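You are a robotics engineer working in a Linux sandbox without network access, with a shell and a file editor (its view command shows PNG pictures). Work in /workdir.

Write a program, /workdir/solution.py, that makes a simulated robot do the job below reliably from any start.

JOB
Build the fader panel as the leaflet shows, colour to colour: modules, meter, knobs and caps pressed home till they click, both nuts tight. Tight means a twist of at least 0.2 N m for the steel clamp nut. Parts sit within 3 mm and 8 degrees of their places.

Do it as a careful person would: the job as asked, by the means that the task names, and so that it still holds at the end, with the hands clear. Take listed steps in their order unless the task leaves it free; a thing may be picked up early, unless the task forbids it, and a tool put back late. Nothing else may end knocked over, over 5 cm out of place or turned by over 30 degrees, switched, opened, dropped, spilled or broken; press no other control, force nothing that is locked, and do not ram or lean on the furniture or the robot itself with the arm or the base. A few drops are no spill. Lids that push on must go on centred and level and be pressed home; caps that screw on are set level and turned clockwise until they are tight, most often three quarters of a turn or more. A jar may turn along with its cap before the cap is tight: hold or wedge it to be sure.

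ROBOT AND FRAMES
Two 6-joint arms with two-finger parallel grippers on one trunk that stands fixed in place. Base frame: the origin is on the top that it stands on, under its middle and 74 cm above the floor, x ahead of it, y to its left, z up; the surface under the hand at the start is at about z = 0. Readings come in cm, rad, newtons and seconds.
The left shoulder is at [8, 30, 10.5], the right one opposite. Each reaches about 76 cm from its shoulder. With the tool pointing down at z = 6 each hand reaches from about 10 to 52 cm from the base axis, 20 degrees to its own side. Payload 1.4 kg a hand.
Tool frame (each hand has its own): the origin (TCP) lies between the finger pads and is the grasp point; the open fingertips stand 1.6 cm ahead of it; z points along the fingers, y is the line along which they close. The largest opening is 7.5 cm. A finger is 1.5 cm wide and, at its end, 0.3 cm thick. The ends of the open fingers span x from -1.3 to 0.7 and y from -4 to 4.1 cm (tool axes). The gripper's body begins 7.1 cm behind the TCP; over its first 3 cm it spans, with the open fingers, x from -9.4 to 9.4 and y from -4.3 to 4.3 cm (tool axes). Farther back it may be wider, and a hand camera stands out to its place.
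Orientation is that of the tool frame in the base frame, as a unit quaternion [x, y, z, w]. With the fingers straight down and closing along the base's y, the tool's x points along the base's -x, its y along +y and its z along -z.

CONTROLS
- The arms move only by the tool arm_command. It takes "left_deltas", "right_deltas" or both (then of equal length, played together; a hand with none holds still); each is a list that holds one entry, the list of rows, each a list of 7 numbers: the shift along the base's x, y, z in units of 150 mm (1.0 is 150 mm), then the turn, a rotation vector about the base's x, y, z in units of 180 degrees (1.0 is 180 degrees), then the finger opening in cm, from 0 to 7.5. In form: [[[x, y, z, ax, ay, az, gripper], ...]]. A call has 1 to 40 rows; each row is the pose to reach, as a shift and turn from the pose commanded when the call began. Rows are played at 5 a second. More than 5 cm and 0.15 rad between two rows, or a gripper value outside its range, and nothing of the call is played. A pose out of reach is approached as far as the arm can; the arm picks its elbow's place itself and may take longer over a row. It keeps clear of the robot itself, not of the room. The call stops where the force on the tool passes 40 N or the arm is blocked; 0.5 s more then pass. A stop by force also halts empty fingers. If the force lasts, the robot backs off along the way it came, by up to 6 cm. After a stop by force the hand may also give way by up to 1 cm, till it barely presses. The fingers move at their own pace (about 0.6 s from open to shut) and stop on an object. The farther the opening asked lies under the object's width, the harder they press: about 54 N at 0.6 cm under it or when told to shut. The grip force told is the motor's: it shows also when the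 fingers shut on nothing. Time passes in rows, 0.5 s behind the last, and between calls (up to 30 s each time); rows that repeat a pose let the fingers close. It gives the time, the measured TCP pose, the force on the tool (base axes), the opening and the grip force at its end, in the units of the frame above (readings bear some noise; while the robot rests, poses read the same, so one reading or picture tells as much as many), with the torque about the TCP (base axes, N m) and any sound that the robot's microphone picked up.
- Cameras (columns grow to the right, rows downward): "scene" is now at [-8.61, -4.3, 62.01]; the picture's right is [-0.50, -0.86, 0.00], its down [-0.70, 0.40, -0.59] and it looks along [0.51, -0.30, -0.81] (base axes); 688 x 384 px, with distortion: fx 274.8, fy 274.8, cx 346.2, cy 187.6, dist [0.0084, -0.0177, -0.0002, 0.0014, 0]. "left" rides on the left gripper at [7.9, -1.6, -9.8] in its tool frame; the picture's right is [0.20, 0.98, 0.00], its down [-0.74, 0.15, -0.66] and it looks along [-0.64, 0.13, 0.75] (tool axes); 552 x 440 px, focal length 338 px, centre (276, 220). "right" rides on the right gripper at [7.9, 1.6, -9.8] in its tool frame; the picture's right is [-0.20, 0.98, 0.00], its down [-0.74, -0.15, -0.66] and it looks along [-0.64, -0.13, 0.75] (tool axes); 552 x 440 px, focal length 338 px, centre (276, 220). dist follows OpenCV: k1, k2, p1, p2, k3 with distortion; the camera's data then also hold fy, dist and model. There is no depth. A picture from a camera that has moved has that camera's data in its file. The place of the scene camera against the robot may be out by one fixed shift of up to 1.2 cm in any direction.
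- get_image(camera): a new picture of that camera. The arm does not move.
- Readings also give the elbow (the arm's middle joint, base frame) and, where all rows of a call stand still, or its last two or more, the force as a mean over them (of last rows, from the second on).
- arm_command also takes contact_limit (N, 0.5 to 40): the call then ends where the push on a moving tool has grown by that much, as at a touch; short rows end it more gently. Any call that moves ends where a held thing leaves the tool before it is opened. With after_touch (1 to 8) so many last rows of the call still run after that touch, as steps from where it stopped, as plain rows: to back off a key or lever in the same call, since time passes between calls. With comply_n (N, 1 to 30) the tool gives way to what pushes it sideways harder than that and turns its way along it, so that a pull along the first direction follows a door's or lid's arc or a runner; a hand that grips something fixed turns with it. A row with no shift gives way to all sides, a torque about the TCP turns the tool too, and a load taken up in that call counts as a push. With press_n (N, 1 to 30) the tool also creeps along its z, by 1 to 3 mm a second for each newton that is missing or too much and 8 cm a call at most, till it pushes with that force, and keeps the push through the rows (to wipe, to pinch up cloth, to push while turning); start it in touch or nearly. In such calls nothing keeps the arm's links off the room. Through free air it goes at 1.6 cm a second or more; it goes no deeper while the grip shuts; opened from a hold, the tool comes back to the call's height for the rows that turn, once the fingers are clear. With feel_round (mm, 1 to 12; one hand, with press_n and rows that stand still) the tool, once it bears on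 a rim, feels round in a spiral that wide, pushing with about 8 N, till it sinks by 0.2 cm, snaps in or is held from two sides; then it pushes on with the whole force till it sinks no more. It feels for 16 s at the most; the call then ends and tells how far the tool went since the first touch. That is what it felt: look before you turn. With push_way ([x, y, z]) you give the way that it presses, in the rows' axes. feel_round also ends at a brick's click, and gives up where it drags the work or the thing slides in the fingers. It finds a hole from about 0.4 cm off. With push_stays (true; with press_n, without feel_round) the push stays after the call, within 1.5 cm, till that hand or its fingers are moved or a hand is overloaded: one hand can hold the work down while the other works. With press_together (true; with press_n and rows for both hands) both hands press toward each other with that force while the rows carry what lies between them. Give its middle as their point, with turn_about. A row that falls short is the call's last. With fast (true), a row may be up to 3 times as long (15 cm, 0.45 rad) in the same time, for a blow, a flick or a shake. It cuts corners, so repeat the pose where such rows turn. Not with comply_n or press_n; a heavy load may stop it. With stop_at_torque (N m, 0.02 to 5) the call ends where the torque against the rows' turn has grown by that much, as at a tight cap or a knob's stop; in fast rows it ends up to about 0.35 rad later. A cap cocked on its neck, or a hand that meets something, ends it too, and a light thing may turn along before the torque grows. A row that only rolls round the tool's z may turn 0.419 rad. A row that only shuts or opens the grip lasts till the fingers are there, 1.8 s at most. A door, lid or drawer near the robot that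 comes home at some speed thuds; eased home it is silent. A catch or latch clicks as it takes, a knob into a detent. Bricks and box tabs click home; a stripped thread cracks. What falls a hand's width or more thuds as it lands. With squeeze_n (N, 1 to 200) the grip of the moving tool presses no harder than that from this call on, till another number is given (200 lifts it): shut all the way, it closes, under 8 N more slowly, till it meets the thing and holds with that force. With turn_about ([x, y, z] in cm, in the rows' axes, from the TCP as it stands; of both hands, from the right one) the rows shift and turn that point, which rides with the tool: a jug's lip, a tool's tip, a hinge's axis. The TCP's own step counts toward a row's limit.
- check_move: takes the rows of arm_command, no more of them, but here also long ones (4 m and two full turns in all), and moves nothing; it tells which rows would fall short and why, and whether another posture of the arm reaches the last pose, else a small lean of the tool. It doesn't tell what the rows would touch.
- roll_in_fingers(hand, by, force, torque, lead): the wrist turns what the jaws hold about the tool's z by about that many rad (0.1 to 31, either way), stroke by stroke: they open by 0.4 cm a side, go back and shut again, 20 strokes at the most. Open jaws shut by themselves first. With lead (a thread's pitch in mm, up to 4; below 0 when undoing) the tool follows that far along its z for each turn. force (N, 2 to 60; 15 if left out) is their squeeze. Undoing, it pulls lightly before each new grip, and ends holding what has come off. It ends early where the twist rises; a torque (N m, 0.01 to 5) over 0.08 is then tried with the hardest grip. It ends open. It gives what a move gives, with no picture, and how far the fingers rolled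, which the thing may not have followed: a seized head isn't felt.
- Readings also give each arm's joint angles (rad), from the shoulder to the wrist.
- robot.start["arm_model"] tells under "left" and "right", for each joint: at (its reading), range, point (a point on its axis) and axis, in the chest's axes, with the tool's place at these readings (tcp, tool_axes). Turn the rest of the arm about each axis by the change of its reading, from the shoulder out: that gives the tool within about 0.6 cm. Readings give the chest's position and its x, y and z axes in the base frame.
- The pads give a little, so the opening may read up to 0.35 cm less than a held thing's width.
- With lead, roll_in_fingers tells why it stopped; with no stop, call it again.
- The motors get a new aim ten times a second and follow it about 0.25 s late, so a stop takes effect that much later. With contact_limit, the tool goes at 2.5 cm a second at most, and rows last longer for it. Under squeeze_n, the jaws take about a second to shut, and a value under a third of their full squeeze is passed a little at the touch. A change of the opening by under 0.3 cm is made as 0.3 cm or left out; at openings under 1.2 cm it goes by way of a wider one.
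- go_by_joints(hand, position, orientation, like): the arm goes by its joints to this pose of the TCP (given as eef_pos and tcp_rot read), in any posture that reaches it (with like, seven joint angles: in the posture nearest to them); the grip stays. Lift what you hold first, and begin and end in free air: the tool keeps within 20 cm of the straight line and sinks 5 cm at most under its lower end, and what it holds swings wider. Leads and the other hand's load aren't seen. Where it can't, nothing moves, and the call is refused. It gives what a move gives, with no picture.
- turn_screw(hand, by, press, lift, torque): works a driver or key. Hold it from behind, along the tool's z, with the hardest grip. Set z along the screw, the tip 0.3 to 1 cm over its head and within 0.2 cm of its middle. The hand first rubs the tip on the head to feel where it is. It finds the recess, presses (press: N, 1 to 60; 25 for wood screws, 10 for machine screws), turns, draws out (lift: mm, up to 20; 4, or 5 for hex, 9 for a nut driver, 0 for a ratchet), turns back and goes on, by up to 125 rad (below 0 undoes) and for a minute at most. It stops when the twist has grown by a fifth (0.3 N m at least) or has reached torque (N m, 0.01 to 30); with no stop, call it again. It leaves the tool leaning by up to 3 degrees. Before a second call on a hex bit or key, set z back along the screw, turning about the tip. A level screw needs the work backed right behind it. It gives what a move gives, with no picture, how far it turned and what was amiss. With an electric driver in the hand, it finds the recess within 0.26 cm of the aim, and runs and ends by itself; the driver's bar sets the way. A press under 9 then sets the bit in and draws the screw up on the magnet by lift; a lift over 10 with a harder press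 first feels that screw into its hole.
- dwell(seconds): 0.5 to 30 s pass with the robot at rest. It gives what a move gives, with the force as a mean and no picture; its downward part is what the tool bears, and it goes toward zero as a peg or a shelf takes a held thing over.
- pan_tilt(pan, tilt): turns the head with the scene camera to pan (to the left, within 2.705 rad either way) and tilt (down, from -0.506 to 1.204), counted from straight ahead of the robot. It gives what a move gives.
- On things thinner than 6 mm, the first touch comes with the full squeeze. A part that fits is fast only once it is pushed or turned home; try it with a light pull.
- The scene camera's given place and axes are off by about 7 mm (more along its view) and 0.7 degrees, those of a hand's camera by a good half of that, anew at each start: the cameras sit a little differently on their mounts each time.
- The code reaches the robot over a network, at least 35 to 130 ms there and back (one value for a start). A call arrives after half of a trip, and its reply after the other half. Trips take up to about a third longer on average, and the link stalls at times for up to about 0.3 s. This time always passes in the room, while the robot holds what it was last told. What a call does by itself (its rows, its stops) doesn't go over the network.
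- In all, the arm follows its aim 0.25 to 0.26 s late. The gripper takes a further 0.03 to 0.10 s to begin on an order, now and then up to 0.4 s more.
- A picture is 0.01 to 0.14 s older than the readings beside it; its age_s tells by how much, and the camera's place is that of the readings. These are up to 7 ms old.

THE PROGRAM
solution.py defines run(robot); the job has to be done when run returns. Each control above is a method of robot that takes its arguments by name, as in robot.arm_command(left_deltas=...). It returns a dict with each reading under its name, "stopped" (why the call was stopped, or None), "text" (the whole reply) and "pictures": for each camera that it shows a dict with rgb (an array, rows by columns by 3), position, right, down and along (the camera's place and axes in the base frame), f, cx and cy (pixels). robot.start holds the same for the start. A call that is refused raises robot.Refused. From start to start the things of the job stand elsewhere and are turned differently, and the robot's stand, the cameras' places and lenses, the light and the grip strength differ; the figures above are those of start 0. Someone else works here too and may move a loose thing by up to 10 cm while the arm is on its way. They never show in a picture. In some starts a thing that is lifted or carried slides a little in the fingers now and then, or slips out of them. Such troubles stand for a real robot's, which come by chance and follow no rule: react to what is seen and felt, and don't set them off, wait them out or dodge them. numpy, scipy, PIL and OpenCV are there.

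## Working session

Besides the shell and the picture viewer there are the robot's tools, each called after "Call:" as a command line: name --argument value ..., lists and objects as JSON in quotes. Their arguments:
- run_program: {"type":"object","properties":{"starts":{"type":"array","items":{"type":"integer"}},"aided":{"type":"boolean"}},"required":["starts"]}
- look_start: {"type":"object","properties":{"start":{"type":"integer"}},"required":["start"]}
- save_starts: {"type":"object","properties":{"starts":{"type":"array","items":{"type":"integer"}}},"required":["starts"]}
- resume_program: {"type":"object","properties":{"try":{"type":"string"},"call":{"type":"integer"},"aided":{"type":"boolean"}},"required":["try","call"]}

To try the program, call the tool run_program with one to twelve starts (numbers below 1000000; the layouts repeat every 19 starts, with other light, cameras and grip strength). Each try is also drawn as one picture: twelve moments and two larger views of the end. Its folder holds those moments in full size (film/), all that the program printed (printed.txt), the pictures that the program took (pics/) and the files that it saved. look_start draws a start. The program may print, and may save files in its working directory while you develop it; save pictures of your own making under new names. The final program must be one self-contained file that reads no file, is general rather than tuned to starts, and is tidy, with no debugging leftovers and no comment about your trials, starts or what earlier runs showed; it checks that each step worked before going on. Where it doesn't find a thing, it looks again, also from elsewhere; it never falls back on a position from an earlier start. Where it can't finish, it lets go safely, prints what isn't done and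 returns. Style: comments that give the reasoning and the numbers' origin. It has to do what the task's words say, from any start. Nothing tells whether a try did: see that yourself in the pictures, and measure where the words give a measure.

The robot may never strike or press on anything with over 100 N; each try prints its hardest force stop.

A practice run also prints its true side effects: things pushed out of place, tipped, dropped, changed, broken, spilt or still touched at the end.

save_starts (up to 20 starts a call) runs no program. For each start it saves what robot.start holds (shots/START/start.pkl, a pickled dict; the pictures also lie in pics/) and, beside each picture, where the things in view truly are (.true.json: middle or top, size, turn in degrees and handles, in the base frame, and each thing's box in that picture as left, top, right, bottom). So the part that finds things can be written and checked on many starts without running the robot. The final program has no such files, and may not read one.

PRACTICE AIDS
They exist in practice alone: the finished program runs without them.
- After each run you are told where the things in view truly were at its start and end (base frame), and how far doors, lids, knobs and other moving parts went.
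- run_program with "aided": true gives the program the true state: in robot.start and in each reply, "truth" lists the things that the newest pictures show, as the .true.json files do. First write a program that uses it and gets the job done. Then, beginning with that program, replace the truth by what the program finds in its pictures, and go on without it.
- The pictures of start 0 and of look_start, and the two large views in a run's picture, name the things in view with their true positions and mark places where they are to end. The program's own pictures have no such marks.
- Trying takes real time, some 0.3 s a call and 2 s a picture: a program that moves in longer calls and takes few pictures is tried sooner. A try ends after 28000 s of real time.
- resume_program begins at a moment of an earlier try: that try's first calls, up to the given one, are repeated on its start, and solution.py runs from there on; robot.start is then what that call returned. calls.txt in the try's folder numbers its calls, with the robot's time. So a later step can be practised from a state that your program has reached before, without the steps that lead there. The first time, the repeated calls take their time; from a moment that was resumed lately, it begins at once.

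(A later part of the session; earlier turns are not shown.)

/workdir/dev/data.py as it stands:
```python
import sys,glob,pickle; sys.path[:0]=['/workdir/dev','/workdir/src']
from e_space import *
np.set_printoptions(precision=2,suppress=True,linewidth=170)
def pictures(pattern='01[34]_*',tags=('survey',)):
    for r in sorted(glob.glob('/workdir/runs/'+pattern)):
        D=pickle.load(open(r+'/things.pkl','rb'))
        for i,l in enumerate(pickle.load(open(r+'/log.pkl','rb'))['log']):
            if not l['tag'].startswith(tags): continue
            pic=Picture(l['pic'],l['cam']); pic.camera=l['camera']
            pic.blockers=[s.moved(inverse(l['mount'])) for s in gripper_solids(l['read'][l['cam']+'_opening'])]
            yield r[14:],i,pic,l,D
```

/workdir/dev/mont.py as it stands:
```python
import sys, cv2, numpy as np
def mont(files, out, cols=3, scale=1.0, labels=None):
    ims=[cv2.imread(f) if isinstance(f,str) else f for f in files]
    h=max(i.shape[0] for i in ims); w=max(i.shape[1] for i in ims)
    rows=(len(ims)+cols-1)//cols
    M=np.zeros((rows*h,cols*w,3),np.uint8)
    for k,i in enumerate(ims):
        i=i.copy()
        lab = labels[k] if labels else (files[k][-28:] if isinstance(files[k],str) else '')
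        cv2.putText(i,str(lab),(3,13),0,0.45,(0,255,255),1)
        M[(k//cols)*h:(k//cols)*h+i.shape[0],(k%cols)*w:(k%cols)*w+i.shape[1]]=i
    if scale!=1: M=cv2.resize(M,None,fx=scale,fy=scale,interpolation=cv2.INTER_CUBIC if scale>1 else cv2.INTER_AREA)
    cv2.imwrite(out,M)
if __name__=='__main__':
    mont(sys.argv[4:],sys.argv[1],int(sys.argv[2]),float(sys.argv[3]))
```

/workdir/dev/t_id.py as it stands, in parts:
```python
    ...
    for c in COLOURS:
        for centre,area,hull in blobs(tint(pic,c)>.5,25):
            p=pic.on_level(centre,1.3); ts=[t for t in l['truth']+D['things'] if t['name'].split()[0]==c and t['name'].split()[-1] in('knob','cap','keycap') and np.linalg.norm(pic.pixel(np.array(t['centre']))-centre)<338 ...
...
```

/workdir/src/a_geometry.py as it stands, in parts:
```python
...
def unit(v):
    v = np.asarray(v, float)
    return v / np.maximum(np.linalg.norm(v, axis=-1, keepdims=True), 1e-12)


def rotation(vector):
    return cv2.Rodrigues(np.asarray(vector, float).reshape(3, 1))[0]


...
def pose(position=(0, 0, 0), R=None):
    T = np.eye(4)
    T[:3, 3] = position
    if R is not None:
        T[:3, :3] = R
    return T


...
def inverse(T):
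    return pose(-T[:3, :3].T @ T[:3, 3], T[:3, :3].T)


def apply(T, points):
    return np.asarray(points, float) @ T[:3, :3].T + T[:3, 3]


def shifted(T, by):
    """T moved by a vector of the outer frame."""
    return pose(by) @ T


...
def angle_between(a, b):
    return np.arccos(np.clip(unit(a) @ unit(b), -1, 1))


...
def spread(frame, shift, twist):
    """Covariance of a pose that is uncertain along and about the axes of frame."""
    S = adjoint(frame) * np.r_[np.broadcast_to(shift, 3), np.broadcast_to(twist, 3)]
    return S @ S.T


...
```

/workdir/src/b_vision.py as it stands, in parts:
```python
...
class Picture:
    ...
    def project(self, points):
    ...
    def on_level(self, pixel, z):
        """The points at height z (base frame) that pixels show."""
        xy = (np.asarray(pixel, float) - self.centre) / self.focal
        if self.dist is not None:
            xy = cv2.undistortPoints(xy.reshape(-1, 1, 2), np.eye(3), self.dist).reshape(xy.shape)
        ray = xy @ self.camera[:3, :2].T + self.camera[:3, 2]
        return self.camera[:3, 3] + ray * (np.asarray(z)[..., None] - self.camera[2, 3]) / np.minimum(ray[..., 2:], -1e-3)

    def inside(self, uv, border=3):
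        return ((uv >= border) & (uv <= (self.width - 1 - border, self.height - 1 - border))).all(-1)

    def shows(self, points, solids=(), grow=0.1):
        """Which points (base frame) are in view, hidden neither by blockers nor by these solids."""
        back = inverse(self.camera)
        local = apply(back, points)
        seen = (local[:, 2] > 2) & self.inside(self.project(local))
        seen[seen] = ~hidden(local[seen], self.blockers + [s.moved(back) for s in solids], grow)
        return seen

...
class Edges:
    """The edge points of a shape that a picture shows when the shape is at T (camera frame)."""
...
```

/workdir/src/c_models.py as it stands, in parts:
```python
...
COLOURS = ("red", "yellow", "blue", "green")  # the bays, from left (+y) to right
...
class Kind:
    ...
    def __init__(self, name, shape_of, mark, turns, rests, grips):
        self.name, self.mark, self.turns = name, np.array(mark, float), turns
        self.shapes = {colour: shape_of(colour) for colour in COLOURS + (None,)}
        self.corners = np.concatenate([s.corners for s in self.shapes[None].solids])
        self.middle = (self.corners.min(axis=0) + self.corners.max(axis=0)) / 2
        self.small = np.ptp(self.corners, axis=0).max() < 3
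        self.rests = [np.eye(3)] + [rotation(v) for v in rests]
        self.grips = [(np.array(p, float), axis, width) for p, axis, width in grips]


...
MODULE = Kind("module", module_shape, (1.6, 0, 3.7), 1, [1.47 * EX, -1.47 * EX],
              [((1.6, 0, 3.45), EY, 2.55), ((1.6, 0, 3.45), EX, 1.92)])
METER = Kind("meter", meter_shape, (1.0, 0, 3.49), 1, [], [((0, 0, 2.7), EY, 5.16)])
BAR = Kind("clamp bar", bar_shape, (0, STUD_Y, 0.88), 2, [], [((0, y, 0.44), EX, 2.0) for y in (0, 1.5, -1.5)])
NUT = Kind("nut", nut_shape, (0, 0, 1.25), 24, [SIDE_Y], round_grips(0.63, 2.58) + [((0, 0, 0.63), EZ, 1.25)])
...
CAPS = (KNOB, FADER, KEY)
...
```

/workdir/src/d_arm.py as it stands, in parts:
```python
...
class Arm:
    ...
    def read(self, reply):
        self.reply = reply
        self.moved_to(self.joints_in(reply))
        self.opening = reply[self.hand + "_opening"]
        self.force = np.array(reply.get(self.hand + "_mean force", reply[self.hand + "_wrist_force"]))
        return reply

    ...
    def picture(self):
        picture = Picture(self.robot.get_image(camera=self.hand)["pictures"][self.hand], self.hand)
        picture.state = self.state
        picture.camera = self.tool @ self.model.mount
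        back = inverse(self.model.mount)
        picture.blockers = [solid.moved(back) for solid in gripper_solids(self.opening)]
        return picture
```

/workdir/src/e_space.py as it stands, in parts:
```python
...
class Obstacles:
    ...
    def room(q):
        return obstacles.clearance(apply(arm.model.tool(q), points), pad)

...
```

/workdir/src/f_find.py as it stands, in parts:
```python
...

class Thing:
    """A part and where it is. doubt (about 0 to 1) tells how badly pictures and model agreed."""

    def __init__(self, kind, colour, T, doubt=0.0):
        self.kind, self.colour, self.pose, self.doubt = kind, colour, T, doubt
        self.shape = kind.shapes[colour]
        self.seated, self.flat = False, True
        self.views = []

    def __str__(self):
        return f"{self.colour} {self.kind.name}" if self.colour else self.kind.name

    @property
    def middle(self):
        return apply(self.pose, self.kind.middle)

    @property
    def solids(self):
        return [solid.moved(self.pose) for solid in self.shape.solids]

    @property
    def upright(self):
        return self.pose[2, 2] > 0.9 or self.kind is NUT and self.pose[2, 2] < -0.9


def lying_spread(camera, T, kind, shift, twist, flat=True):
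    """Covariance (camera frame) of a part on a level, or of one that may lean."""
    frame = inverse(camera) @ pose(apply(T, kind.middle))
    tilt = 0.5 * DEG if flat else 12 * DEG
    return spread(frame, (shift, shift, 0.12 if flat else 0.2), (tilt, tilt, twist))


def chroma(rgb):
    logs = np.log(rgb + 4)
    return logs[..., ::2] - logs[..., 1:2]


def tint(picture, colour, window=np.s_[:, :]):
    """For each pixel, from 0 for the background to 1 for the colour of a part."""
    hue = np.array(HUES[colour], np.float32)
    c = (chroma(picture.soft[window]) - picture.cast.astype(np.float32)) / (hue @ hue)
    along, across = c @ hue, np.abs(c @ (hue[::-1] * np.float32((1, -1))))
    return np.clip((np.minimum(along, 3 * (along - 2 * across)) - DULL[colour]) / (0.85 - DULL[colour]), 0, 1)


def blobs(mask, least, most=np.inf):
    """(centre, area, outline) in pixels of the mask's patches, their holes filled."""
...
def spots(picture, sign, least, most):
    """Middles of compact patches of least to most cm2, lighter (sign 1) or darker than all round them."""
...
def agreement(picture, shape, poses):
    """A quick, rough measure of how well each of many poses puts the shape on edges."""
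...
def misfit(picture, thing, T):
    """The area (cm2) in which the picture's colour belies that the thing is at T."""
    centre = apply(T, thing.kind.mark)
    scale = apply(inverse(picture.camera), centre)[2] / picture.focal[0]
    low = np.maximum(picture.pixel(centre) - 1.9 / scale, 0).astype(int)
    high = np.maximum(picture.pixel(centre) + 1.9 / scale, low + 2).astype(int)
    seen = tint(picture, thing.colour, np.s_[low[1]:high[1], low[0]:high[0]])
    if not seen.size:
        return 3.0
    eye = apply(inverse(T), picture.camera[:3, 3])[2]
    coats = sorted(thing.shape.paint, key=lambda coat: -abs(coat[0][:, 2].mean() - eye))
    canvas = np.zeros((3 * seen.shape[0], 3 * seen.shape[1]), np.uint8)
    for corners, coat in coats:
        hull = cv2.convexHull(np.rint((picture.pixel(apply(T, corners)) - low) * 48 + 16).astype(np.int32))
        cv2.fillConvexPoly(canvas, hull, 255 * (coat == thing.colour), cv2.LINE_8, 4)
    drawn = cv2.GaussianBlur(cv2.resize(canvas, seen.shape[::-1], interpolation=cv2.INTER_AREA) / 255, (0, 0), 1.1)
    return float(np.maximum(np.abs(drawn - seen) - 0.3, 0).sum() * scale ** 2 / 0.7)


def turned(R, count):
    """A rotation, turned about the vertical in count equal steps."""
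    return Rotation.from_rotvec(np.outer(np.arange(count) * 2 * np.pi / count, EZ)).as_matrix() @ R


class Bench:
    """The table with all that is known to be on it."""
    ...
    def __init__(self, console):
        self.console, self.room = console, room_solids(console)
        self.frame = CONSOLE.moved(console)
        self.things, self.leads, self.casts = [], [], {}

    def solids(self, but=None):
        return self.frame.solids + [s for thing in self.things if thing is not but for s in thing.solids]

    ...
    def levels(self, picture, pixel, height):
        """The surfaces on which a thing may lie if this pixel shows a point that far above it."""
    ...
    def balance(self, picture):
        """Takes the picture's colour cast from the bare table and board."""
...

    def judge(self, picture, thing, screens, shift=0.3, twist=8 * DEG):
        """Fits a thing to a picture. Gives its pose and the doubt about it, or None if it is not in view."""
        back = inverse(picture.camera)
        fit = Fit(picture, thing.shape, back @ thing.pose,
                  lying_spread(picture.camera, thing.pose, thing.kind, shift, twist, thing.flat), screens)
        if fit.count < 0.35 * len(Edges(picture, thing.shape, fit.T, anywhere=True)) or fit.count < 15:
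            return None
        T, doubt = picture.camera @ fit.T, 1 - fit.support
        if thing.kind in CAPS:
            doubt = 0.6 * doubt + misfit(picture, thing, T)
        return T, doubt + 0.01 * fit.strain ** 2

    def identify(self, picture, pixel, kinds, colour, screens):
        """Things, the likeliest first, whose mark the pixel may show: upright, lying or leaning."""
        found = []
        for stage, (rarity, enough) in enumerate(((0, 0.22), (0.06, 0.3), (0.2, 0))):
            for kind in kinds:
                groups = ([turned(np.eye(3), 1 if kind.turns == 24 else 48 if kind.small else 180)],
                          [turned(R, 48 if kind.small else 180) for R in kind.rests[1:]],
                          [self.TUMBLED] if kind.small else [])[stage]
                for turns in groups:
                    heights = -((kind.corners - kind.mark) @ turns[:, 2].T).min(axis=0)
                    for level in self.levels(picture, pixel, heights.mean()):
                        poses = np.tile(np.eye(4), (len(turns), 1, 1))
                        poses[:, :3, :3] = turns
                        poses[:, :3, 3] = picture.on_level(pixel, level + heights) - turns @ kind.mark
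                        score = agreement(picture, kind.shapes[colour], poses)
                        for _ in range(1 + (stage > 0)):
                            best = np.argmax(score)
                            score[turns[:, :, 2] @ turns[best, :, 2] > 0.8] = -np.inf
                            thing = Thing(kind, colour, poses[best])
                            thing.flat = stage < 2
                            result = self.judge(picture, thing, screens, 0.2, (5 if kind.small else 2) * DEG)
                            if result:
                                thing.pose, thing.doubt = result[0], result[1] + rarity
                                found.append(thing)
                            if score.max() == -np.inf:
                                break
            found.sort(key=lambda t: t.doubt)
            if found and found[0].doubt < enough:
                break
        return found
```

View /workdir/view/a.png

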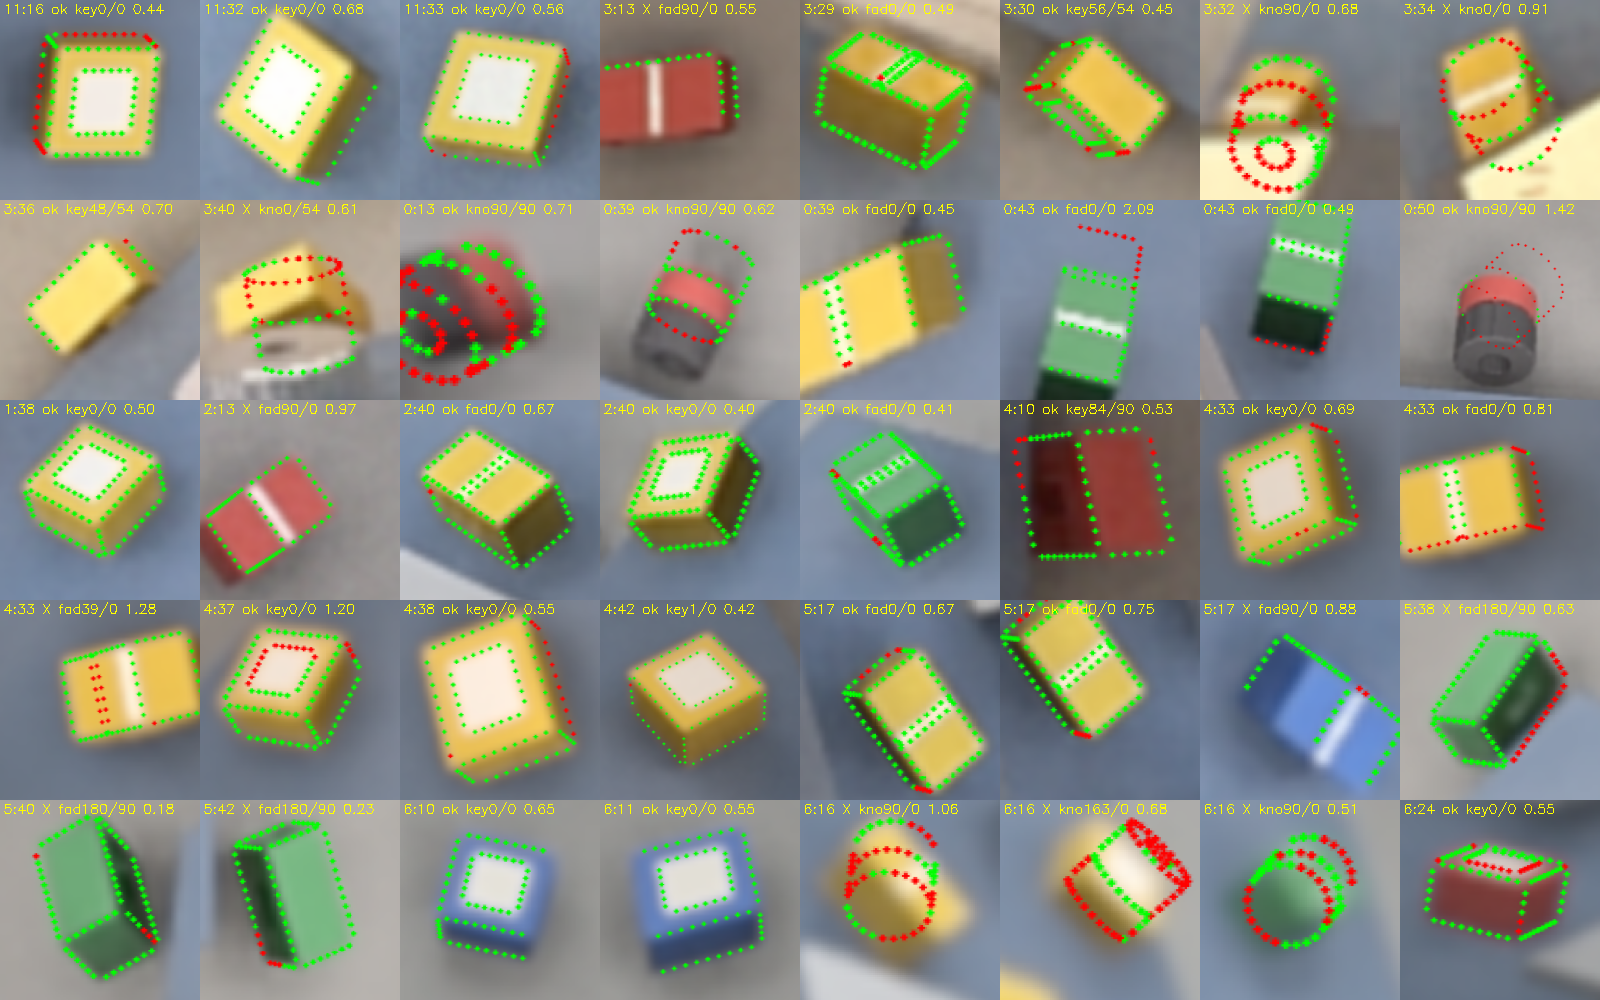

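```bash
cd /workdir && python3 - <<'E'
s=open('src/f_find.py').read()
s=s.replace('''    tilt = 0.5 * DEG if flat else 12 * DEG
    return spread(frame, (shift, shift, 0.12 if flat else 0.2), (tilt, tilt, twist))''','''    tilt = 0.5 * DEG if flat else 12 * DEG
    height = max(0.12 if flat else 0.2, 0.007 * np.linalg.norm(frame[:3, 3]))
    return spread(frame, (shift, shift, height), (tilt, tilt, twist))''')
s=s.replace('''    seen = tint(picture, thing.colour, np.s_[low[1]:high[1], low[0]:high[0]])
    if not seen.size:
        return 3.0
''','''    window = np.s_[low[1]:high[1], low[0]:high[0]]
    seen, light = tint(picture, thing.colour, window), picture.soft[window].max(axis=2)
    if seen.size == 0 or seen.max() < 0.5:
        return 3.0
''')
s=s.replace('''    return float(np.maximum(np.abs(drawn - seen) - 0.3, 0).sum() * scale ** 2 / 0.7)
''','''    # A face in shadow may lose its colour, and blur spreads the white of a mark.
    lit = np.clip(light / np.percentile(light[seen >= 0.5], 85), 0.3, 1) ** 2
    wrong = np.maximum(seen - drawn - 0.3, 0) + lit * np.maximum(drawn - cv2.dilate(seen, None) - 0.2, 0)
    return float(wrong.sum() * scale ** 2 / 0.7)


def patches(picture, colour, known=()):
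    """Blobs of a colour, less those of the known (corners, colour) pairs."""
    mask = (tint(picture, colour) > 0.5).astype(np.uint8)
    margin = 0.35 * np.array(list(itertools.product((-1, 1), repeat=3)))
    for corners, coat in known:
        local = apply(inverse(picture.camera), (corners[:, None] + margin).reshape(-1, 3))
        if coat == colour and local[:, 2].min() > 2:
            cv2.fillConvexPoly(mask, cv2.convexHull(picture.project(local).astype(np.int32)), 0)
    # The white line across a fader cap must not cut its blob in two.
    size = 2 * int(0.17 * picture.focal[0] / picture.camera[2, 3]) + 5
    mask = cv2.morphologyEx(cv2.morphologyEx(mask, cv2.MORPH_OPEN, np.ones((2, 2))), cv2.MORPH_CLOSE,
                            cv2.getStructuringElement(cv2.MORPH_ELLIPSE, (size, size)))
    return blobs(mask, 15)
''')
a=s.index("    def identify")
s=s[:a]+'''    def identify(self, picture, pixel, kinds, colour, screens):
        """Things, the likeliest first, whose mark the pixel may show: upright, lying or leaning."""
        found = []
        for stage, enough in enumerate((0.22, 0.3, 0)):
            for kind in kinds:
                steps = 48 if kind.small else 180
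                groups = ([turned(np.eye(3), 1 if kind.turns == 24 else steps)],
                          [turned(R, steps) for R in kind.rests[1:]], [self.TUMBLED] * kind.small)[stage]
                for turns in groups:
                    for T in self.guesses(picture, pixel, kind, colour, turns, 1 + (stage > 0)):
                        thing = Thing(kind, colour, T, flat=stage < 2)
                        if self.judge(picture, thing, screens, 0.2, (5 if kind.small else 2) * DEG):
                            found.append(thing)
            found.sort(key=lambda t: t.doubt)
            if found and found[0].doubt < enough:
                break
        return found

    def guesses(self, picture, pixel, kind, colour, turns, count):
        """The best few poses with one of these rotations, on each surface that may be meant."""
        heights = -((kind.corners - kind.mark) @ turns[:, 2].T).min(axis=0)
        # A blob's middle is not quite the mark.
        jitter = np.r_[[(0, 0, 0)], 0.3 * turned(np.eye(3), 6)[:, 0]][:7 if len(turns) < 100 else 1]
        for level in self.levels(picture, pixel, heights.mean()):
            poses = np.tile(np.eye(4), (len(jitter), len(turns), 1, 1))
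            poses[..., :3, :3] = turns
            poses[..., :3, 3] = picture.on_level(pixel, level + heights) - turns @ kind.mark + jitter[:, None]
            poses = poses.reshape(-1, 4, 4)
            score = agreement(picture, kind.shapes[colour], poses)
            for _ in range(count):
                if score.max() > -np.inf:
                    best = poses[np.argmax(score)]
                    score[poses[:, :3, 2] @ best[:3, 2] > 0.8] = -np.inf
                    yield best
'''
a=s.index("    def judge"); b=s.index("    def identify")
s=s[:a]+'''    def judge(self, picture, thing, screens, shift=0.3, twist=8 * DEG):
        """Fits a thing to a picture, which sets its pose and doubt; False if too little of it is in view."""
        fit = Fit(picture, thing.shape, inverse(picture.camera) @ thing.pose,
                  lying_spread(picture.camera, thing.pose, thing.kind, shift, twist, thing.flat), screens)
        if fit.count < max(15, 0.35 * len(Edges(picture, thing.shape, fit.T, anywhere=True))):
            return False
        thing.pose, thing.fit = picture.camera @ fit.T, fit
        # Of two that fit alike, the more usual way of lying is to win.
        rarity = 0.2 if not thing.flat else 0 if thing.upright else 0.06 if thing.pose[2, 2] > -0.5 else 0.18
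        thing.doubt = 1 - fit.support + 0.01 * fit.strain ** 2 + rarity
        if thing.kind in CAPS:
            thing.doubt += misfit(picture, thing, thing.pose) - 0.4 * (1 - fit.support)
        return True

'''+s[b:]
s=s.replace('''    def __init__(self, kind, colour, T, doubt=0.0):
        self.kind, self.colour, self.pose, self.doubt = kind, colour, T, doubt
        self.shape = kind.shapes[colour]
        self.seated, self.flat = False, True
''','''    def __init__(self, kind, colour, T, flat=True):
        self.kind, self.colour, self.pose, self.flat = kind, colour, T, flat
        self.shape = kind.shapes[colour]
        self.doubt, self.seated = 0.0, False
''')
open('src/f_find.py','w').write(s)
s=open('dev/t_id.py').read()
s=s.replace("blobs(tint(pic,c)>.5,25)","patches(pic,c)")
open('dev/t_id.py','w').write(s)
E
cd dev && python3 t_id.py 1
```

```text
Traceback (most recent call last):
  File "/workdir/dev/t_id.py", line 18, in <module>
    t0=time.time(); F=B.identify(pic,centre,CAPS,c,scr); tt+=time.time()-t0
                      ~~~~~~~~~~^^^^^^^^^^^^^^^^^^^^^^^
  File "/workdir/src/f_find.py", line 213, in identify
    [turned(R, steps) for R in kind.rests[1:]], [self.TUMBLED] * kind.small)[stage]
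                                                ~~~~~~~~~~~~~~~^~~~~~~~~~~~
TypeError: can't multiply sequence by non-int of type 'numpy.bool'
```

View /workdir/view/a.png

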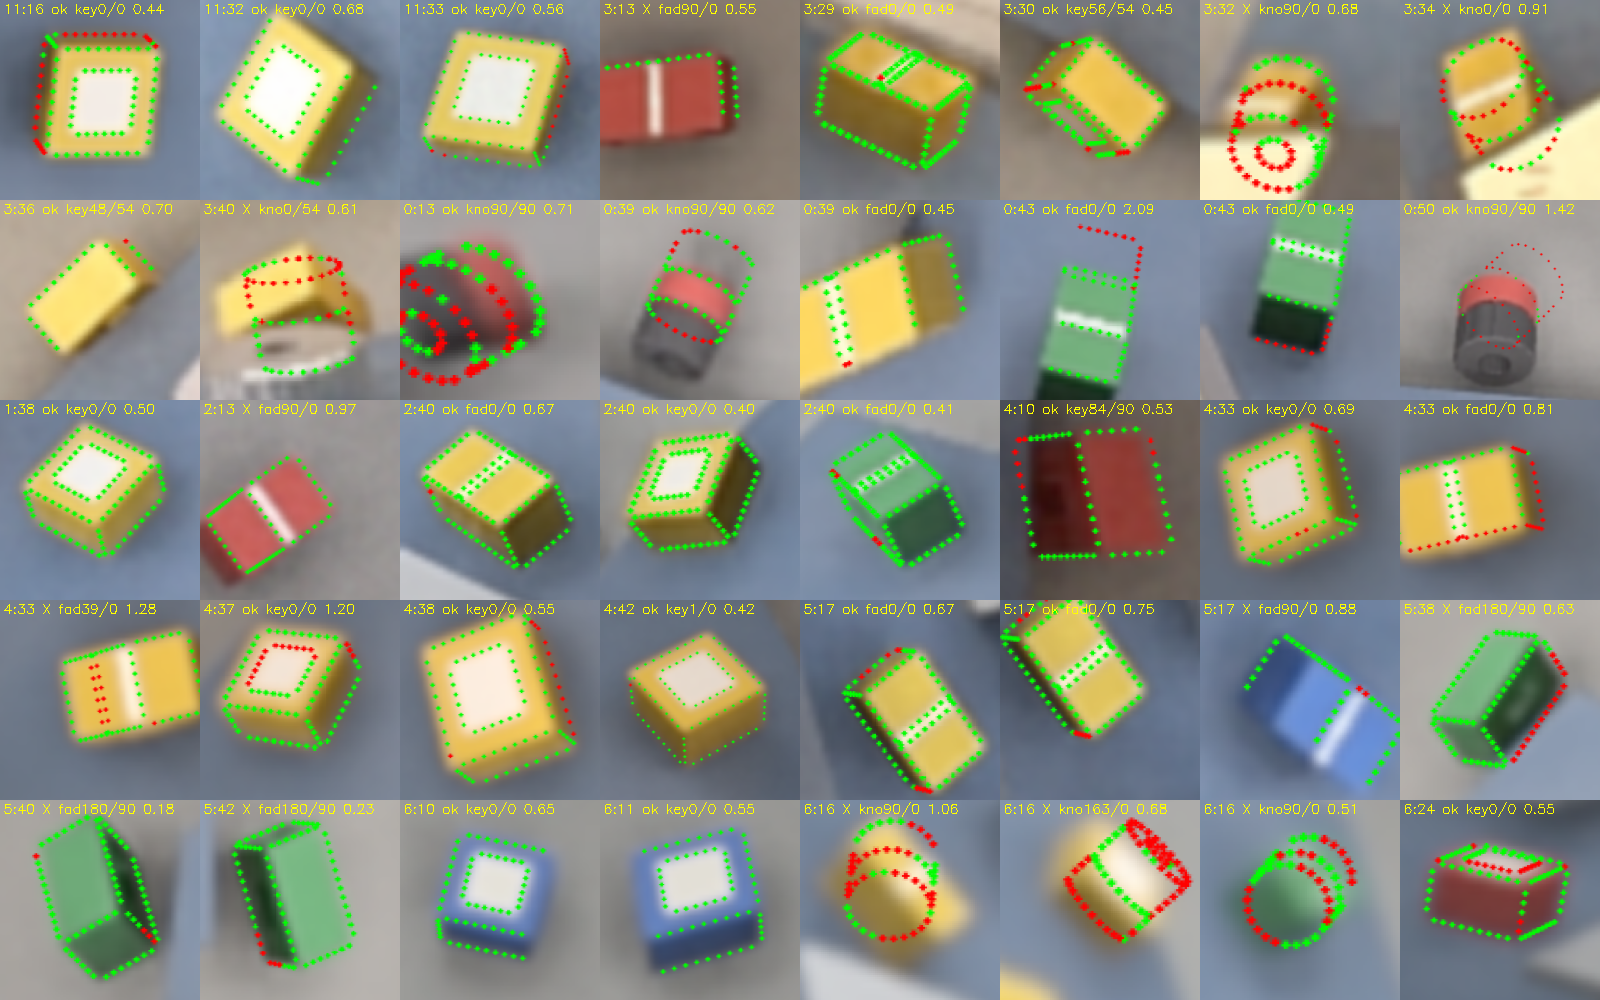

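```bash
cd /workdir && sed -i 's/self.small = np.ptp(self.corners, axis=0).max() < 3/self.small = bool(np.ptp(self.corners, axis=0).max() < 3)/' src/c_models.py && cd dev && python3 t_id.py
```

```text
299 time each 0.1153737167052202
lying 0 0 22 n 60 ok 60 doubt ok [0.028 0.068 0.114 0.163] doubt wrong [] err [0.292 0.55  0.654]
lying 0 22 32 n 67 ok 67 doubt ok [0.03  0.069 0.17  0.306] doubt wrong [] err [0.277 0.462 0.768]
lying 0 32 45 n 130 ok 129 doubt ok [0.042 0.083 0.172 0.528] doubt wrong [0.471] err [0.339 0.635 1.569]
lying 0 45 99 n 14 ok 12 doubt ok [0.042 0.06  0.226 0.344] doubt wrong [0.463 0.304] err [0.411 1.644 4.964]
lying 1 0 22 n 8 ok 7 doubt ok [0.133 0.152 0.207 0.229] doubt wrong [0.447] err [0.305 0.449 0.498]
lying 1 22 32 n 3 ok 3 doubt ok [0.098 0.104 0.168 0.185] doubt wrong [] err [0.376 0.393 0.397]
lying 1 32 45 n 15 ok 11 doubt ok [0.133 0.195 0.318 0.366] doubt wrong [0.578 0.577 0.204 0.207] err [0.367 0.831 1.443]
lying 1 45 99 n 2 ok 2 doubt ok [0.22  0.332 0.444 0.472] doubt wrong [] err [0.69  1.063 1.156]
```

```bash
cd /workdir && cat >> src/f_find.py <<'E'

    # -- Keeping track --------------------------------------------------------

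    def all_of(self, kind, colour=None):
        return sorted((t for t in self.things if t.kind is kind and t.colour == colour), key=lambda t: t.doubt)

    def clear_view(self, picture, points, but=None, far=48):
        """Whether points on the table are near and in plain sight."""
        return (np.linalg.norm(points[0] - picture.camera[:3, 3]) < far
                and picture.shows(points, self.room[1:] + self.solids(but)).all())

    def notice(self, picture):
        """Brings what is known up to date with a picture."""
        self.balance(picture)
        for thing in [t for t in self.things if not t.seated and t.kind not in CAPS]:
            self.check(picture, thing)
        for colour in COLOURS:
            if not self.all_of(MODULE, colour):
                self.seek(picture, [centre for centre, _, _ in patches(picture, colour, self.frame.paint)], MODULE, colour)
        if not self.all_of(METER):
            self.seek(picture, spots(picture, 1, 8, 35), METER)
        dots = spots(picture, -1, 0.08, 0.6) if not self.all_of(BAR) or len(self.all_of(NUT)) < 2 else []
        if not self.all_of(BAR):
            self.seek(picture, dots, BAR)
        for colour in COLOURS:
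            self.notice_caps(picture, colour)
        self.seek(picture, dots, NUT)

    def check(self, picture, thing):
        """Follows a known thing, or forgets it if the picture shows that it is gone."""
        core = apply(thing.pose, (thing.kind.middle + thing.kind.mark) / 2)
        if np.linalg.norm(core - picture.camera[:3, 3]) > 42 or not picture.inside(picture.pixel(core), -60):
            return
        trial = Thing(thing.kind, thing.colour, thing.pose, thing.flat)
        if self.judge(picture, trial, self.screens(picture, thing), 0.35, (8 if thing.kind.small else 1.5) * DEG):
            if trial.doubt < thing.kind.limit:
                thing.pose, thing.doubt, thing.fit = trial.pose, trial.doubt, trial.fit
                thing.views = [picture]
            elif trial.doubt > thing.kind.limit + 0.1 and self.clear_view(picture, core[None] + EZ, thing):
                self.things.remove(thing)

    def seek(self, picture, pixels, kind, colour=None):
        """Adds the things of a kind whose mark is at one of the pixels."""
        for pixel in pixels:
            if self.clear_view(picture, picture.on_level([pixel], kind.mark[2] + 1)):
                found = self.identify(picture, pixel, [kind], colour, self.screens(picture))
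                if found and found[0].doubt < kind.limit - 0.05:
                    thing = found[0]
                    # Its markings may have been taken for small parts before.
                    self.things = [t for t in self.things if t.seated or not t.kind.small
                                   or t.views[-1].shows(t.middle[None], thing.solids)[0]] + [thing]
                    thing.views = [picture]
                    if kind is not NUT:
                        return

    def notice_caps(self, picture, colour):
        known = self.frame.paint + [(apply(t.pose, corners), coat) for t in self.things
                                    if t.seated or t.kind is MODULE for corners, coat in t.shape.paint]
        loose = [t for t in self.things if t.kind in CAPS and t.colour == colour and not t.seated]
        around = 0.8 * np.r_[[(0, 0, 0)], turned(np.eye(3), 4)[:, 0]]
        self.leads = [(point, c) for point, c in self.leads
                      if c != colour or not self.clear_view(picture, point + 2 * around, far=30)]
        for centre, area, outline in patches(picture, colour, known):
            point = picture.on_level(centre, 1.5)
            scale = apply(inverse(picture.camera), point)[2] / picture.focal[0]
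            old = next((t for t in loose if np.linalg.norm(picture.pixel(t.middle) - centre) * scale < 1.3), None)
            if old:
                loose.remove(old)
            if not 0.3 < area * scale ** 2 < 16 or not picture.shows(point[None], self.room[2:], 0.3)[0]:
                continue
            rim = picture.on_level(outline + 3 * unit(outline - centre), 2.5)
            whole = picture.shows(rim, self.room[2:]).all() and scale * picture.focal[0] < 45
            if not (whole and self.weigh(picture, centre, colour, old)) and not old:
                self.leads.append((point, colour))
        for thing in loose:
            if self.clear_view(picture, thing.middle + 0.7 * EZ + around, thing, 40):
                self.things.remove(thing)

    def weigh(self, picture, pixel, colour, old):
        """Decides what cap a blob is, by this picture and the earlier ones of it."""
        screens = self.screens(picture, old)
        found, views = [], [picture]
        if old:
            trial = Thing(old.kind, colour, old.pose, old.flat)
            if self.judge(picture, trial, screens, 0.35):
                found = [trial]
                views += old.views[:2] if np.linalg.norm(trial.middle - old.middle) < 0.9 else []
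        if not (found and old.sure and found[0].doubt < 0.25):
            found = sorted(found + self.identify(picture, pixel, CAPS, colour, screens), key=lambda t: t.doubt)[:5]
            for thing in found:
                doubts, weights = [thing.doubt], [np.linalg.norm(thing.middle - picture.camera[:3, 3]) ** -2]
                for view in views[1:]:
                    trial = Thing(thing.kind, colour, thing.pose, thing.flat)
                    doubts.append(min(0.8, trial.doubt) if self.judge(view, trial, self.screens(view, old)) else 0.5)
                    weights.append(np.linalg.norm(thing.middle - view.camera[:3, 3]) ** -2)
                thing.doubt = np.average(doubts, weights=weights)
        best = min(found, key=lambda t: t.doubt, default=None)
        if best is None or best.doubt > best.kind.limit:
            return False
        if old:
            old.__dict__.update(best.__dict__)
        else:
            self.things.append(best)
        (old or best).views = views
        return True
E
python3 - <<'E'
s=open('/workdir/src/f_find.py').read()
s=s.replace('''        return self.pose[2, 2] > 0.9 or self.kind is NUT and self.pose[2, 2] < -0.9
''','''        return self.pose[2, 2] > 0.9 or self.kind is NUT and self.pose[2, 2] < -0.9

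    @property
    def sure(self):
        """Which way a lying cap points shows only when it is seen from two sides."""
        if self.kind not in CAPS or self.upright and self.flat and self.doubt < 0.25:
            return True
        sights = [view.camera[:3, 3] - self.middle for view in self.views]
        sights = [sight for sight in sights if np.linalg.norm(sight) < 28]
        return any(angle_between(a, b) > 0.7 for a in sights for b in sights)
''')
open('/workdir/src/f_find.py','w').write(s)
s=open('/workdir/src/c_models.py').read()
s=s.replace("        self.rests = [np.eye(3)]","        self.limit = 0.55 if self.small else 0.4  # of the doubt with which it is still taken for found\n        self.rests = [np.eye(3)]")
open('/workdir/src/c_models.py','w').write(s)
E
cat > dev/t_notice.py <<'E'
from data import *
from f_find import *
last=None;tt=[]
def report(B,D,r):
    print('==',r,len(B.things),'leads',[(np.round(p[:2]).tolist(),c) for p,c in B.leads],'time',np.round(np.percentile(tt,[50,100]),2))
    left=list(B.things)
    for t in D['things']:
        if any(w in t['name'] for w in('frame','board','leaflet')): continue
        m=[x for x in left if np.linalg.norm(x.middle-t['centre'])<1.2 and x.kind.name.split()[-1]==t['name'].split()[-1]]
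        if not m: print('  MISSED',t['name'],t['centre'],t['tilt']); continue
        x=m[0]; left.remove(x); tilt=np.degrees(np.arccos(np.clip(x.pose[2,2],-1,1)))
        if abs(tilt-t['tilt'])>12 or x.doubt>.33: print('  odd',x,x.middle,round(tilt),t['tilt'],round(x.doubt,2),x.sure)
    for x in left: print('  extra',x,x.middle,round(np.degrees(np.arccos(np.clip(x.pose[2,2],-1,1)))),round(x.doubt,2),x.sure)
for r,i,pic,l,D in pictures(sys.argv[1] if len(sys.argv)>1 else '01[34]_*',tags=('survey','blank')):
    if r!=last:
        if last: report(B,D0,last)
        B=Bench(D['W']); last=r; D0=D; tt=[]
    t0=time.time(); B.notice(pic); tt.append(time.time()-t0)
report(B,D,r)
E
cd dev && python3 t_notice.py
```

```text
== 013_start11 20 leads [([21.0, -34.0], 'red'), ([33.0, -26.0], 'red'), ([33.0, -36.0], 'yellow'), ([42.0, -37.0], 'blue'), ([17.0, -14.0], 'blue'), ([23.0, 38.0], 'green'), ([50.0, -32.0], 'yellow'), ([32.0, -36.0], 'green')] time [0.56 1.41]
  MISSED yellow fader cap [49.5, -31.0, 1.7] 0
  extra nut [44.63 30.66  1.  ] 0 0.03 True
  extra meter [ 45.57 -10.7    2.6 ] 0 0.24 True
  extra nut [ 48.34 -18.99   0.79] 1 0.05 True
  extra green knob [52.33 30.14  0.54] 90 0.35 False
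== 013_start3 20 leads [([50.0, -59.0], 'yellow'), ([44.0, -2.0], 'blue'), ([7.0, 9.0], 'red'), ([49.0, -46.0], 'yellow'), ([49.0, -47.0], 'yellow')] time [0.5  1.25]
  odd yellow keycap [ 50.77 -62.38   2.28] 56 54 0.37 False
  extra nut [43.89 19.95  0.27] 1 0.21 True
  extra meter [ 45.66 -40.46   2.79] 0 0.23 True
  extra nut [ 45.98 -62.16   1.6 ] 0 0.21 True
== 014_start0 19 leads [([17.0, -43.0], 'blue'), ([45.0, 23.0], 'yellow'), ([49.0, 13.0], 'green'), ([17.0, -112.0], 'yellow'), ([11.0, -93.0], 'yellow')] time [0.29 1.31]
  MISSED yellow gain knob [44.8, 24.9, 0.9] 0
  odd nut [49.25 24.98  0.65] 0 23 0.4 True
  extra nut [45.55 24.68  1.38] 90 0.47 True
== 014_start1 20 leads [([33.0, -47.0], 'yellow'), ([15.0, -52.0], 'red'), ([45.0, -53.0], 'yellow')] time [0.38 1.3 ]
  extra nut [34.91 31.04  0.48] 0 0.18 True
  extra nut [44.32 -9.68  1.64] 90 0.43 True
== 014_start2 20 leads [([12.0, 6.0], 'red'), ([12.0, 5.0], 'red'), ([40.0, -47.0], 'blue'), ([45.0, -55.0], 'green'), ([48.0, 26.0], 'green')] time [0.67 1.34]
  odd blue fader cap [ 40.96 -46.38   1.5 ] 0 0 0.33 False
  extra nut [31.65 28.67  0.07] 0 0.15 True
  extra nut [ 51.   -48.1    0.72] 0 0.1 True
== 014_start4 20 leads [([46.0, 3.0], 'blue'), ([40.0, 5.0], 'blue'), ([40.0, 7.0], 'blue'), ([33.0, 9.0], 'green'), ([37.0, -31.0], 'red'), ([47.0, -37.0], 'yellow'), ([41.0, -35.0], 'yellow'), ([29.0, -28.0], 'blue'), ([30.0, -28.0], 'blue')] time [0.6  3.79]
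  odd clamp bar [46.51 -8.71  2.37] 1 0 0.36 True
  MISSED blue square keycap [24.6, 35.0, 0.6] 0
  extra nut [45.9  11.9   1.27] 0 0.03 True
  extra blue keycap [29.81 38.53  0.7 ] 0 0.06 True
  extra meter [ 45.78 -25.79   2.74] 0 0.29 True
  extra nut [0.75 4.47 1.33] 90 0.47 True
== 014_start5 21 leads [] time [0.38 1.76]
  extra meter [ 45.57 -20.5    2.66] 1 0.2 True
  extra green keycap [7.68 8.38 0.79] 0 0.08 True
  extra nut [44.65 12.63  1.27] 0 0.04 True
  extra nut [ 51.12 -45.41   0.79] 0 0.37 True
  extra nut [ 50.55 -39.88   1.15] 1 0.11 True
== 014_start6 20 leads [([13.0, 4.0], 'red'), ([29.0, -54.0], 'red'), ([43.0, -39.0], 'yellow'), ([38.0, -54.0], 'yellow'), ([34.0, -52.0], 'blue'), ([47.0, -53.0], 'green'), ([43.0, -40.0], 'yellow')] time [0.39 1.47]
```

```bash
cd /workdir && python3 - <<'E'
s=open('src/f_find.py').read()
s=s.replace('''    def __init__(self, kind, colour, T, flat=True):
        self.kind, self.colour, self.pose, self.flat = kind, colour, T, flat
''','''    def __init__(self, kind, colour, T, flat=True):
        self.kind, self.colour, self.pose, self.flat = kind, colour, T, flat
        self.level = min(LEVELS, key=lambda z: abs(z - apply(T, kind.corners)[:, 2].min()))
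''')
s=s.replace('''

class Thing:''','''LEVELS = (0.0, MAT, DECK, BAY_FLOOR + PLATE)  # on which things come to lie


class Thing:''',1)
s=s.replace('''    @property
    def upright(self):''','''    def copy(self):
        other = Thing(self.kind, self.colour, self.pose, self.flat)
        other.level = self.level
        return other

    def rested(self):
        """The pose without the little tilt and lift that a fit leaves."""
        up, T = self.pose[2, :3], self.pose
        if self.flat and self.kind.small or self.upright and self.flat:
            exact = np.eye(3)[np.argmax(np.abs(up))] * np.sign(up)
            if self.kind.turns == 24 and abs(up[2]) < 0.7:
                exact = unit(up * (1, 1, 0))
            R = T[:3, :3] @ rotation(np.cross(exact, up))
            T = pose(self.middle - R @ self.kind.middle, R)
        return shifted(T, (self.level - apply(T, self.kind.corners)[:, 2].min()) * EZ)

    @property
    def upright(self):''')
a=s.index("def lying_spread"); b=s.index("def chroma")
s=s[:a]+s[b:]
a=s.index("        fit = Fit(picture, thing.shape, inverse(picture.camera) @ thing.pose,"); b=s.index("        # Of two that fit alike")
s=s[:a]+'''        back, sight = inverse(picture.camera), thing.middle - picture.camera[:3, 3]
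        distance, tilt = np.linalg.norm(sight), (0.5 if thing.flat else 12) * DEG
        height = max(0.12 if thing.flat else 0.2, 0.006 * distance)
        covariance = spread(back @ pose(thing.middle), (shift, shift, height), (tilt, tilt, twist))
        fit = Fit(picture, thing.shape, back @ thing.rested(), covariance, screens)
        if fit.count < max(15, 0.35 * len(Edges(picture, thing.shape, fit.T, anywhere=True))):
            return False
        thing.pose, thing.fit = picture.camera @ fit.T, fit
'''+s[b:]
s=s.replace('''            thing.doubt += misfit(picture, thing, thing.pose) - 0.4 * (1 - fit.support)
''','''            thing.doubt += misfit(picture, thing, thing.pose) - 0.4 * (1 - fit.support)
        if distance > 22:
            # From afar, the level that it lies on tells more about its distance than its size does.
            sunk = thing.pose[2, 3] - thing.rested()[2, 3]
            thing.pose = shifted(thing.pose, -sight * sunk / min(sight[2], -0.3 * distance))
''')
s=s.replace("trial = Thing(thing.kind, thing.colour, thing.pose, thing.flat)","trial = thing.copy()").replace("trial = Thing(old.kind, colour, old.pose, old.flat)","trial = old.copy()").replace("trial = Thing(thing.kind, colour, thing.pose, thing.flat)","trial = thing.copy()")
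s=s.replace('''        dots = spots(picture, -1, 0.08, 0.6) if not self.all_of(BAR) or len(self.all_of(NUT)) < 2 else []
''','''        enough = self.all_of(BAR) and sum(nut.doubt < 0.25 for nut in self.all_of(NUT)) >= 2
        dots = [] if enough else spots(picture, -1, 0.08, 0.6)
''')
a=s.index("                if found and found[0].doubt < kind.limit - 0.05:"); b=s.index("    def notice_caps")
s=s[:a]+'''                if found and found[0].doubt < (kind.limit - 0.05 if found[0].upright else 0.4):
                    thing = found[0]
                    thing.views = [picture]
                    self.things.append(thing)
                    if kind is not NUT:
                        # Its markings may have been taken for small parts before.
                        self.things = [t for t in self.things if t.seated or not t.kind.small or not t.views
                                       or t.views[0].shows(t.middle[None], thing.solids)[0]]
                        return

'''+s[b:]
s=s.replace('''            if self.clear_view(picture, thing.middle + 0.7 * EZ + around, thing, 40):
''','''            twin = any(t not in loose and t.colour == colour and np.linalg.norm(t.middle - thing.middle) < 1.5
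                       for t in self.things)
            if twin or self.clear_view(picture, thing.middle + 0.7 * EZ + around, thing, 40):
''')
s=s.replace('''            if not (whole and self.weigh(picture, centre, colour, old)) and not old:
                self.leads.append((point, colour))''','''            if not (whole and self.weigh(picture, centre, colour, old)) and not old and scale * picture.focal[0] < 60:
                self.leads.append((point, colour))''')
open('src/f_find.py','w').write(s)
s=open('dev/t_notice.py').read()
s=s.replace("for p,c in B.leads]","for p,c in B.leads if not any(t.colour==c and np.linalg.norm(t.middle[:2]-p[:2])<4 for t in B.things)]")
open('dev/t_notice.py','w').write(s)
E
cd dev && python3 t_notice.py
```

```text
== 013_start11 20 leads [([50.0, -32.0], 'yellow')] time [0.61 1.36]
  MISSED module clamp bar [46.5, 6.5, 2.3] 0
  MISSED yellow fader cap [49.5, -31.0, 1.7] 0
  extra clamp bar [47.84  5.85  1.44] 0 0.32 True
  extra meter [ 45.27 -10.78   2.74] 0 0.24 True
  extra nut [ 47.99 -18.6    1.62] 0 0.2 True
  extra green knob [52.06 30.    0.79] 90 0.34 False
  extra nut [47.49 15.51  1.62] 0 0.49 True
== 013_start3 21 leads [] time [0.57 1.04]
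  MISSED module clamp bar [46.5, -23.5, 2.3] 0
  odd yellow fader cap [ 48.1  -46.43   2.15] 25 0 0.54 False
  odd yellow keycap [ 51.17 -62.98   1.32] 53 54 0.4 False
  extra nut [43.62 20.    0.62] 0 0.16 True
  extra nut [43.62 19.99  0.62] 0 0.09 True
  extra meter [ 45.67 -40.49   2.74] 0 0.25 True
  extra nut [ 45.96 -62.15   1.62] 0 0.18 True
  extra clamp bar [ 47.82 -23.69   1.44] 0 0.16 True
== 014_start0 21 leads [([17.0, -112.0], 'yellow'), ([11.0, -93.0], 'yellow')] time [0.39 1.23]
  odd nut [49.1  24.75  0.62] 0 23 0.54 True
  extra nut [ 42.15 -38.52   1.62] 1 0.13 True
  extra nut [ 48.08 -55.79   1.62] 0 0.47 True
== 014_start1 21 leads [([33.0, -47.0], 'yellow')] time [0.39 1.17]
  MISSED yellow fader cap [49.9, -54.3, 1.7] 0
  extra nut [34.87 31.    0.62] 0 0.17 True
  extra nut [34.8  30.95  0.72] 4 0.42 True
  extra nut [ 30.01 -50.22   1.62] 0 0.26 True
  extra yellow fader cap [ 50.48 -54.82   0.63] 0 0.11 True
== 014_start2 20 leads [] time [0.54 1.24]
  MISSED yellow square keycap [49.3, -39.1, 1.6] 0
  odd blue fader cap [ 40.83 -46.32   1.63] 0 0 0.33 False
  extra nut [31.6  28.58  0.62] 0 0.15 True
  extra nut [31.95 28.86  0.62] 0 0.19 True
  extra yellow keycap [ 50.51 -39.78   0.52] 0 0.1 True
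== 014_start4 20 leads [([46.0, 3.0], 'blue'), ([40.0, 5.0], 'blue'), ([40.0, 7.0], 'blue'), ([37.0, -31.0], 'red'), ([29.0, -28.0], 'blue'), ([30.0, -28.0], 'blue')] time [0.6  3.47]
  MISSED module clamp bar [46.5, -8.5, 2.3] 0
  MISSED blue square keycap [24.6, 35.0, 0.6] 0
  extra nut [45.78 11.96  1.62] 0 0.17 True
  extra blue keycap [29.86 38.66  0.52] 0 0.06 True
  extra meter [ 45.77 -25.79   2.74] 0 0.29 True
  extra nut [ 50.22 -46.73   0.62] 0 0.17 True
  extra nut [ 50.23 -46.72   0.62] 0 0.17 True
== 014_start5 21 leads [] time [0.36 1.79]
  MISSED module clamp bar [46.5, -3.5, 2.3] 0
  extra meter [ 45.53 -20.54   2.74] 0 0.18 True
  extra clamp bar [47.35 -3.85  1.44] 0 0.18 True
  extra nut [44.53 12.58  1.62] 0 0.04 True
  extra green keycap [7.52 8.45 0.52] 0 0.08 True
  extra nut [ 51.33 -45.47   0.62] 0 0.39 True
  extra nut [ 50.84 -39.85   0.62] 0 0.13 True
== 014_start6 22 leads [] time [0.5  1.53]
  odd yellow module [ 29.51 -44.56   3.05] 0 0 0.34 True
  extra nut [37.52 34.21  0.62] 0 0.3 True
  extra nut [ 16.83 -50.98   1.29] 90 0.29 True
```

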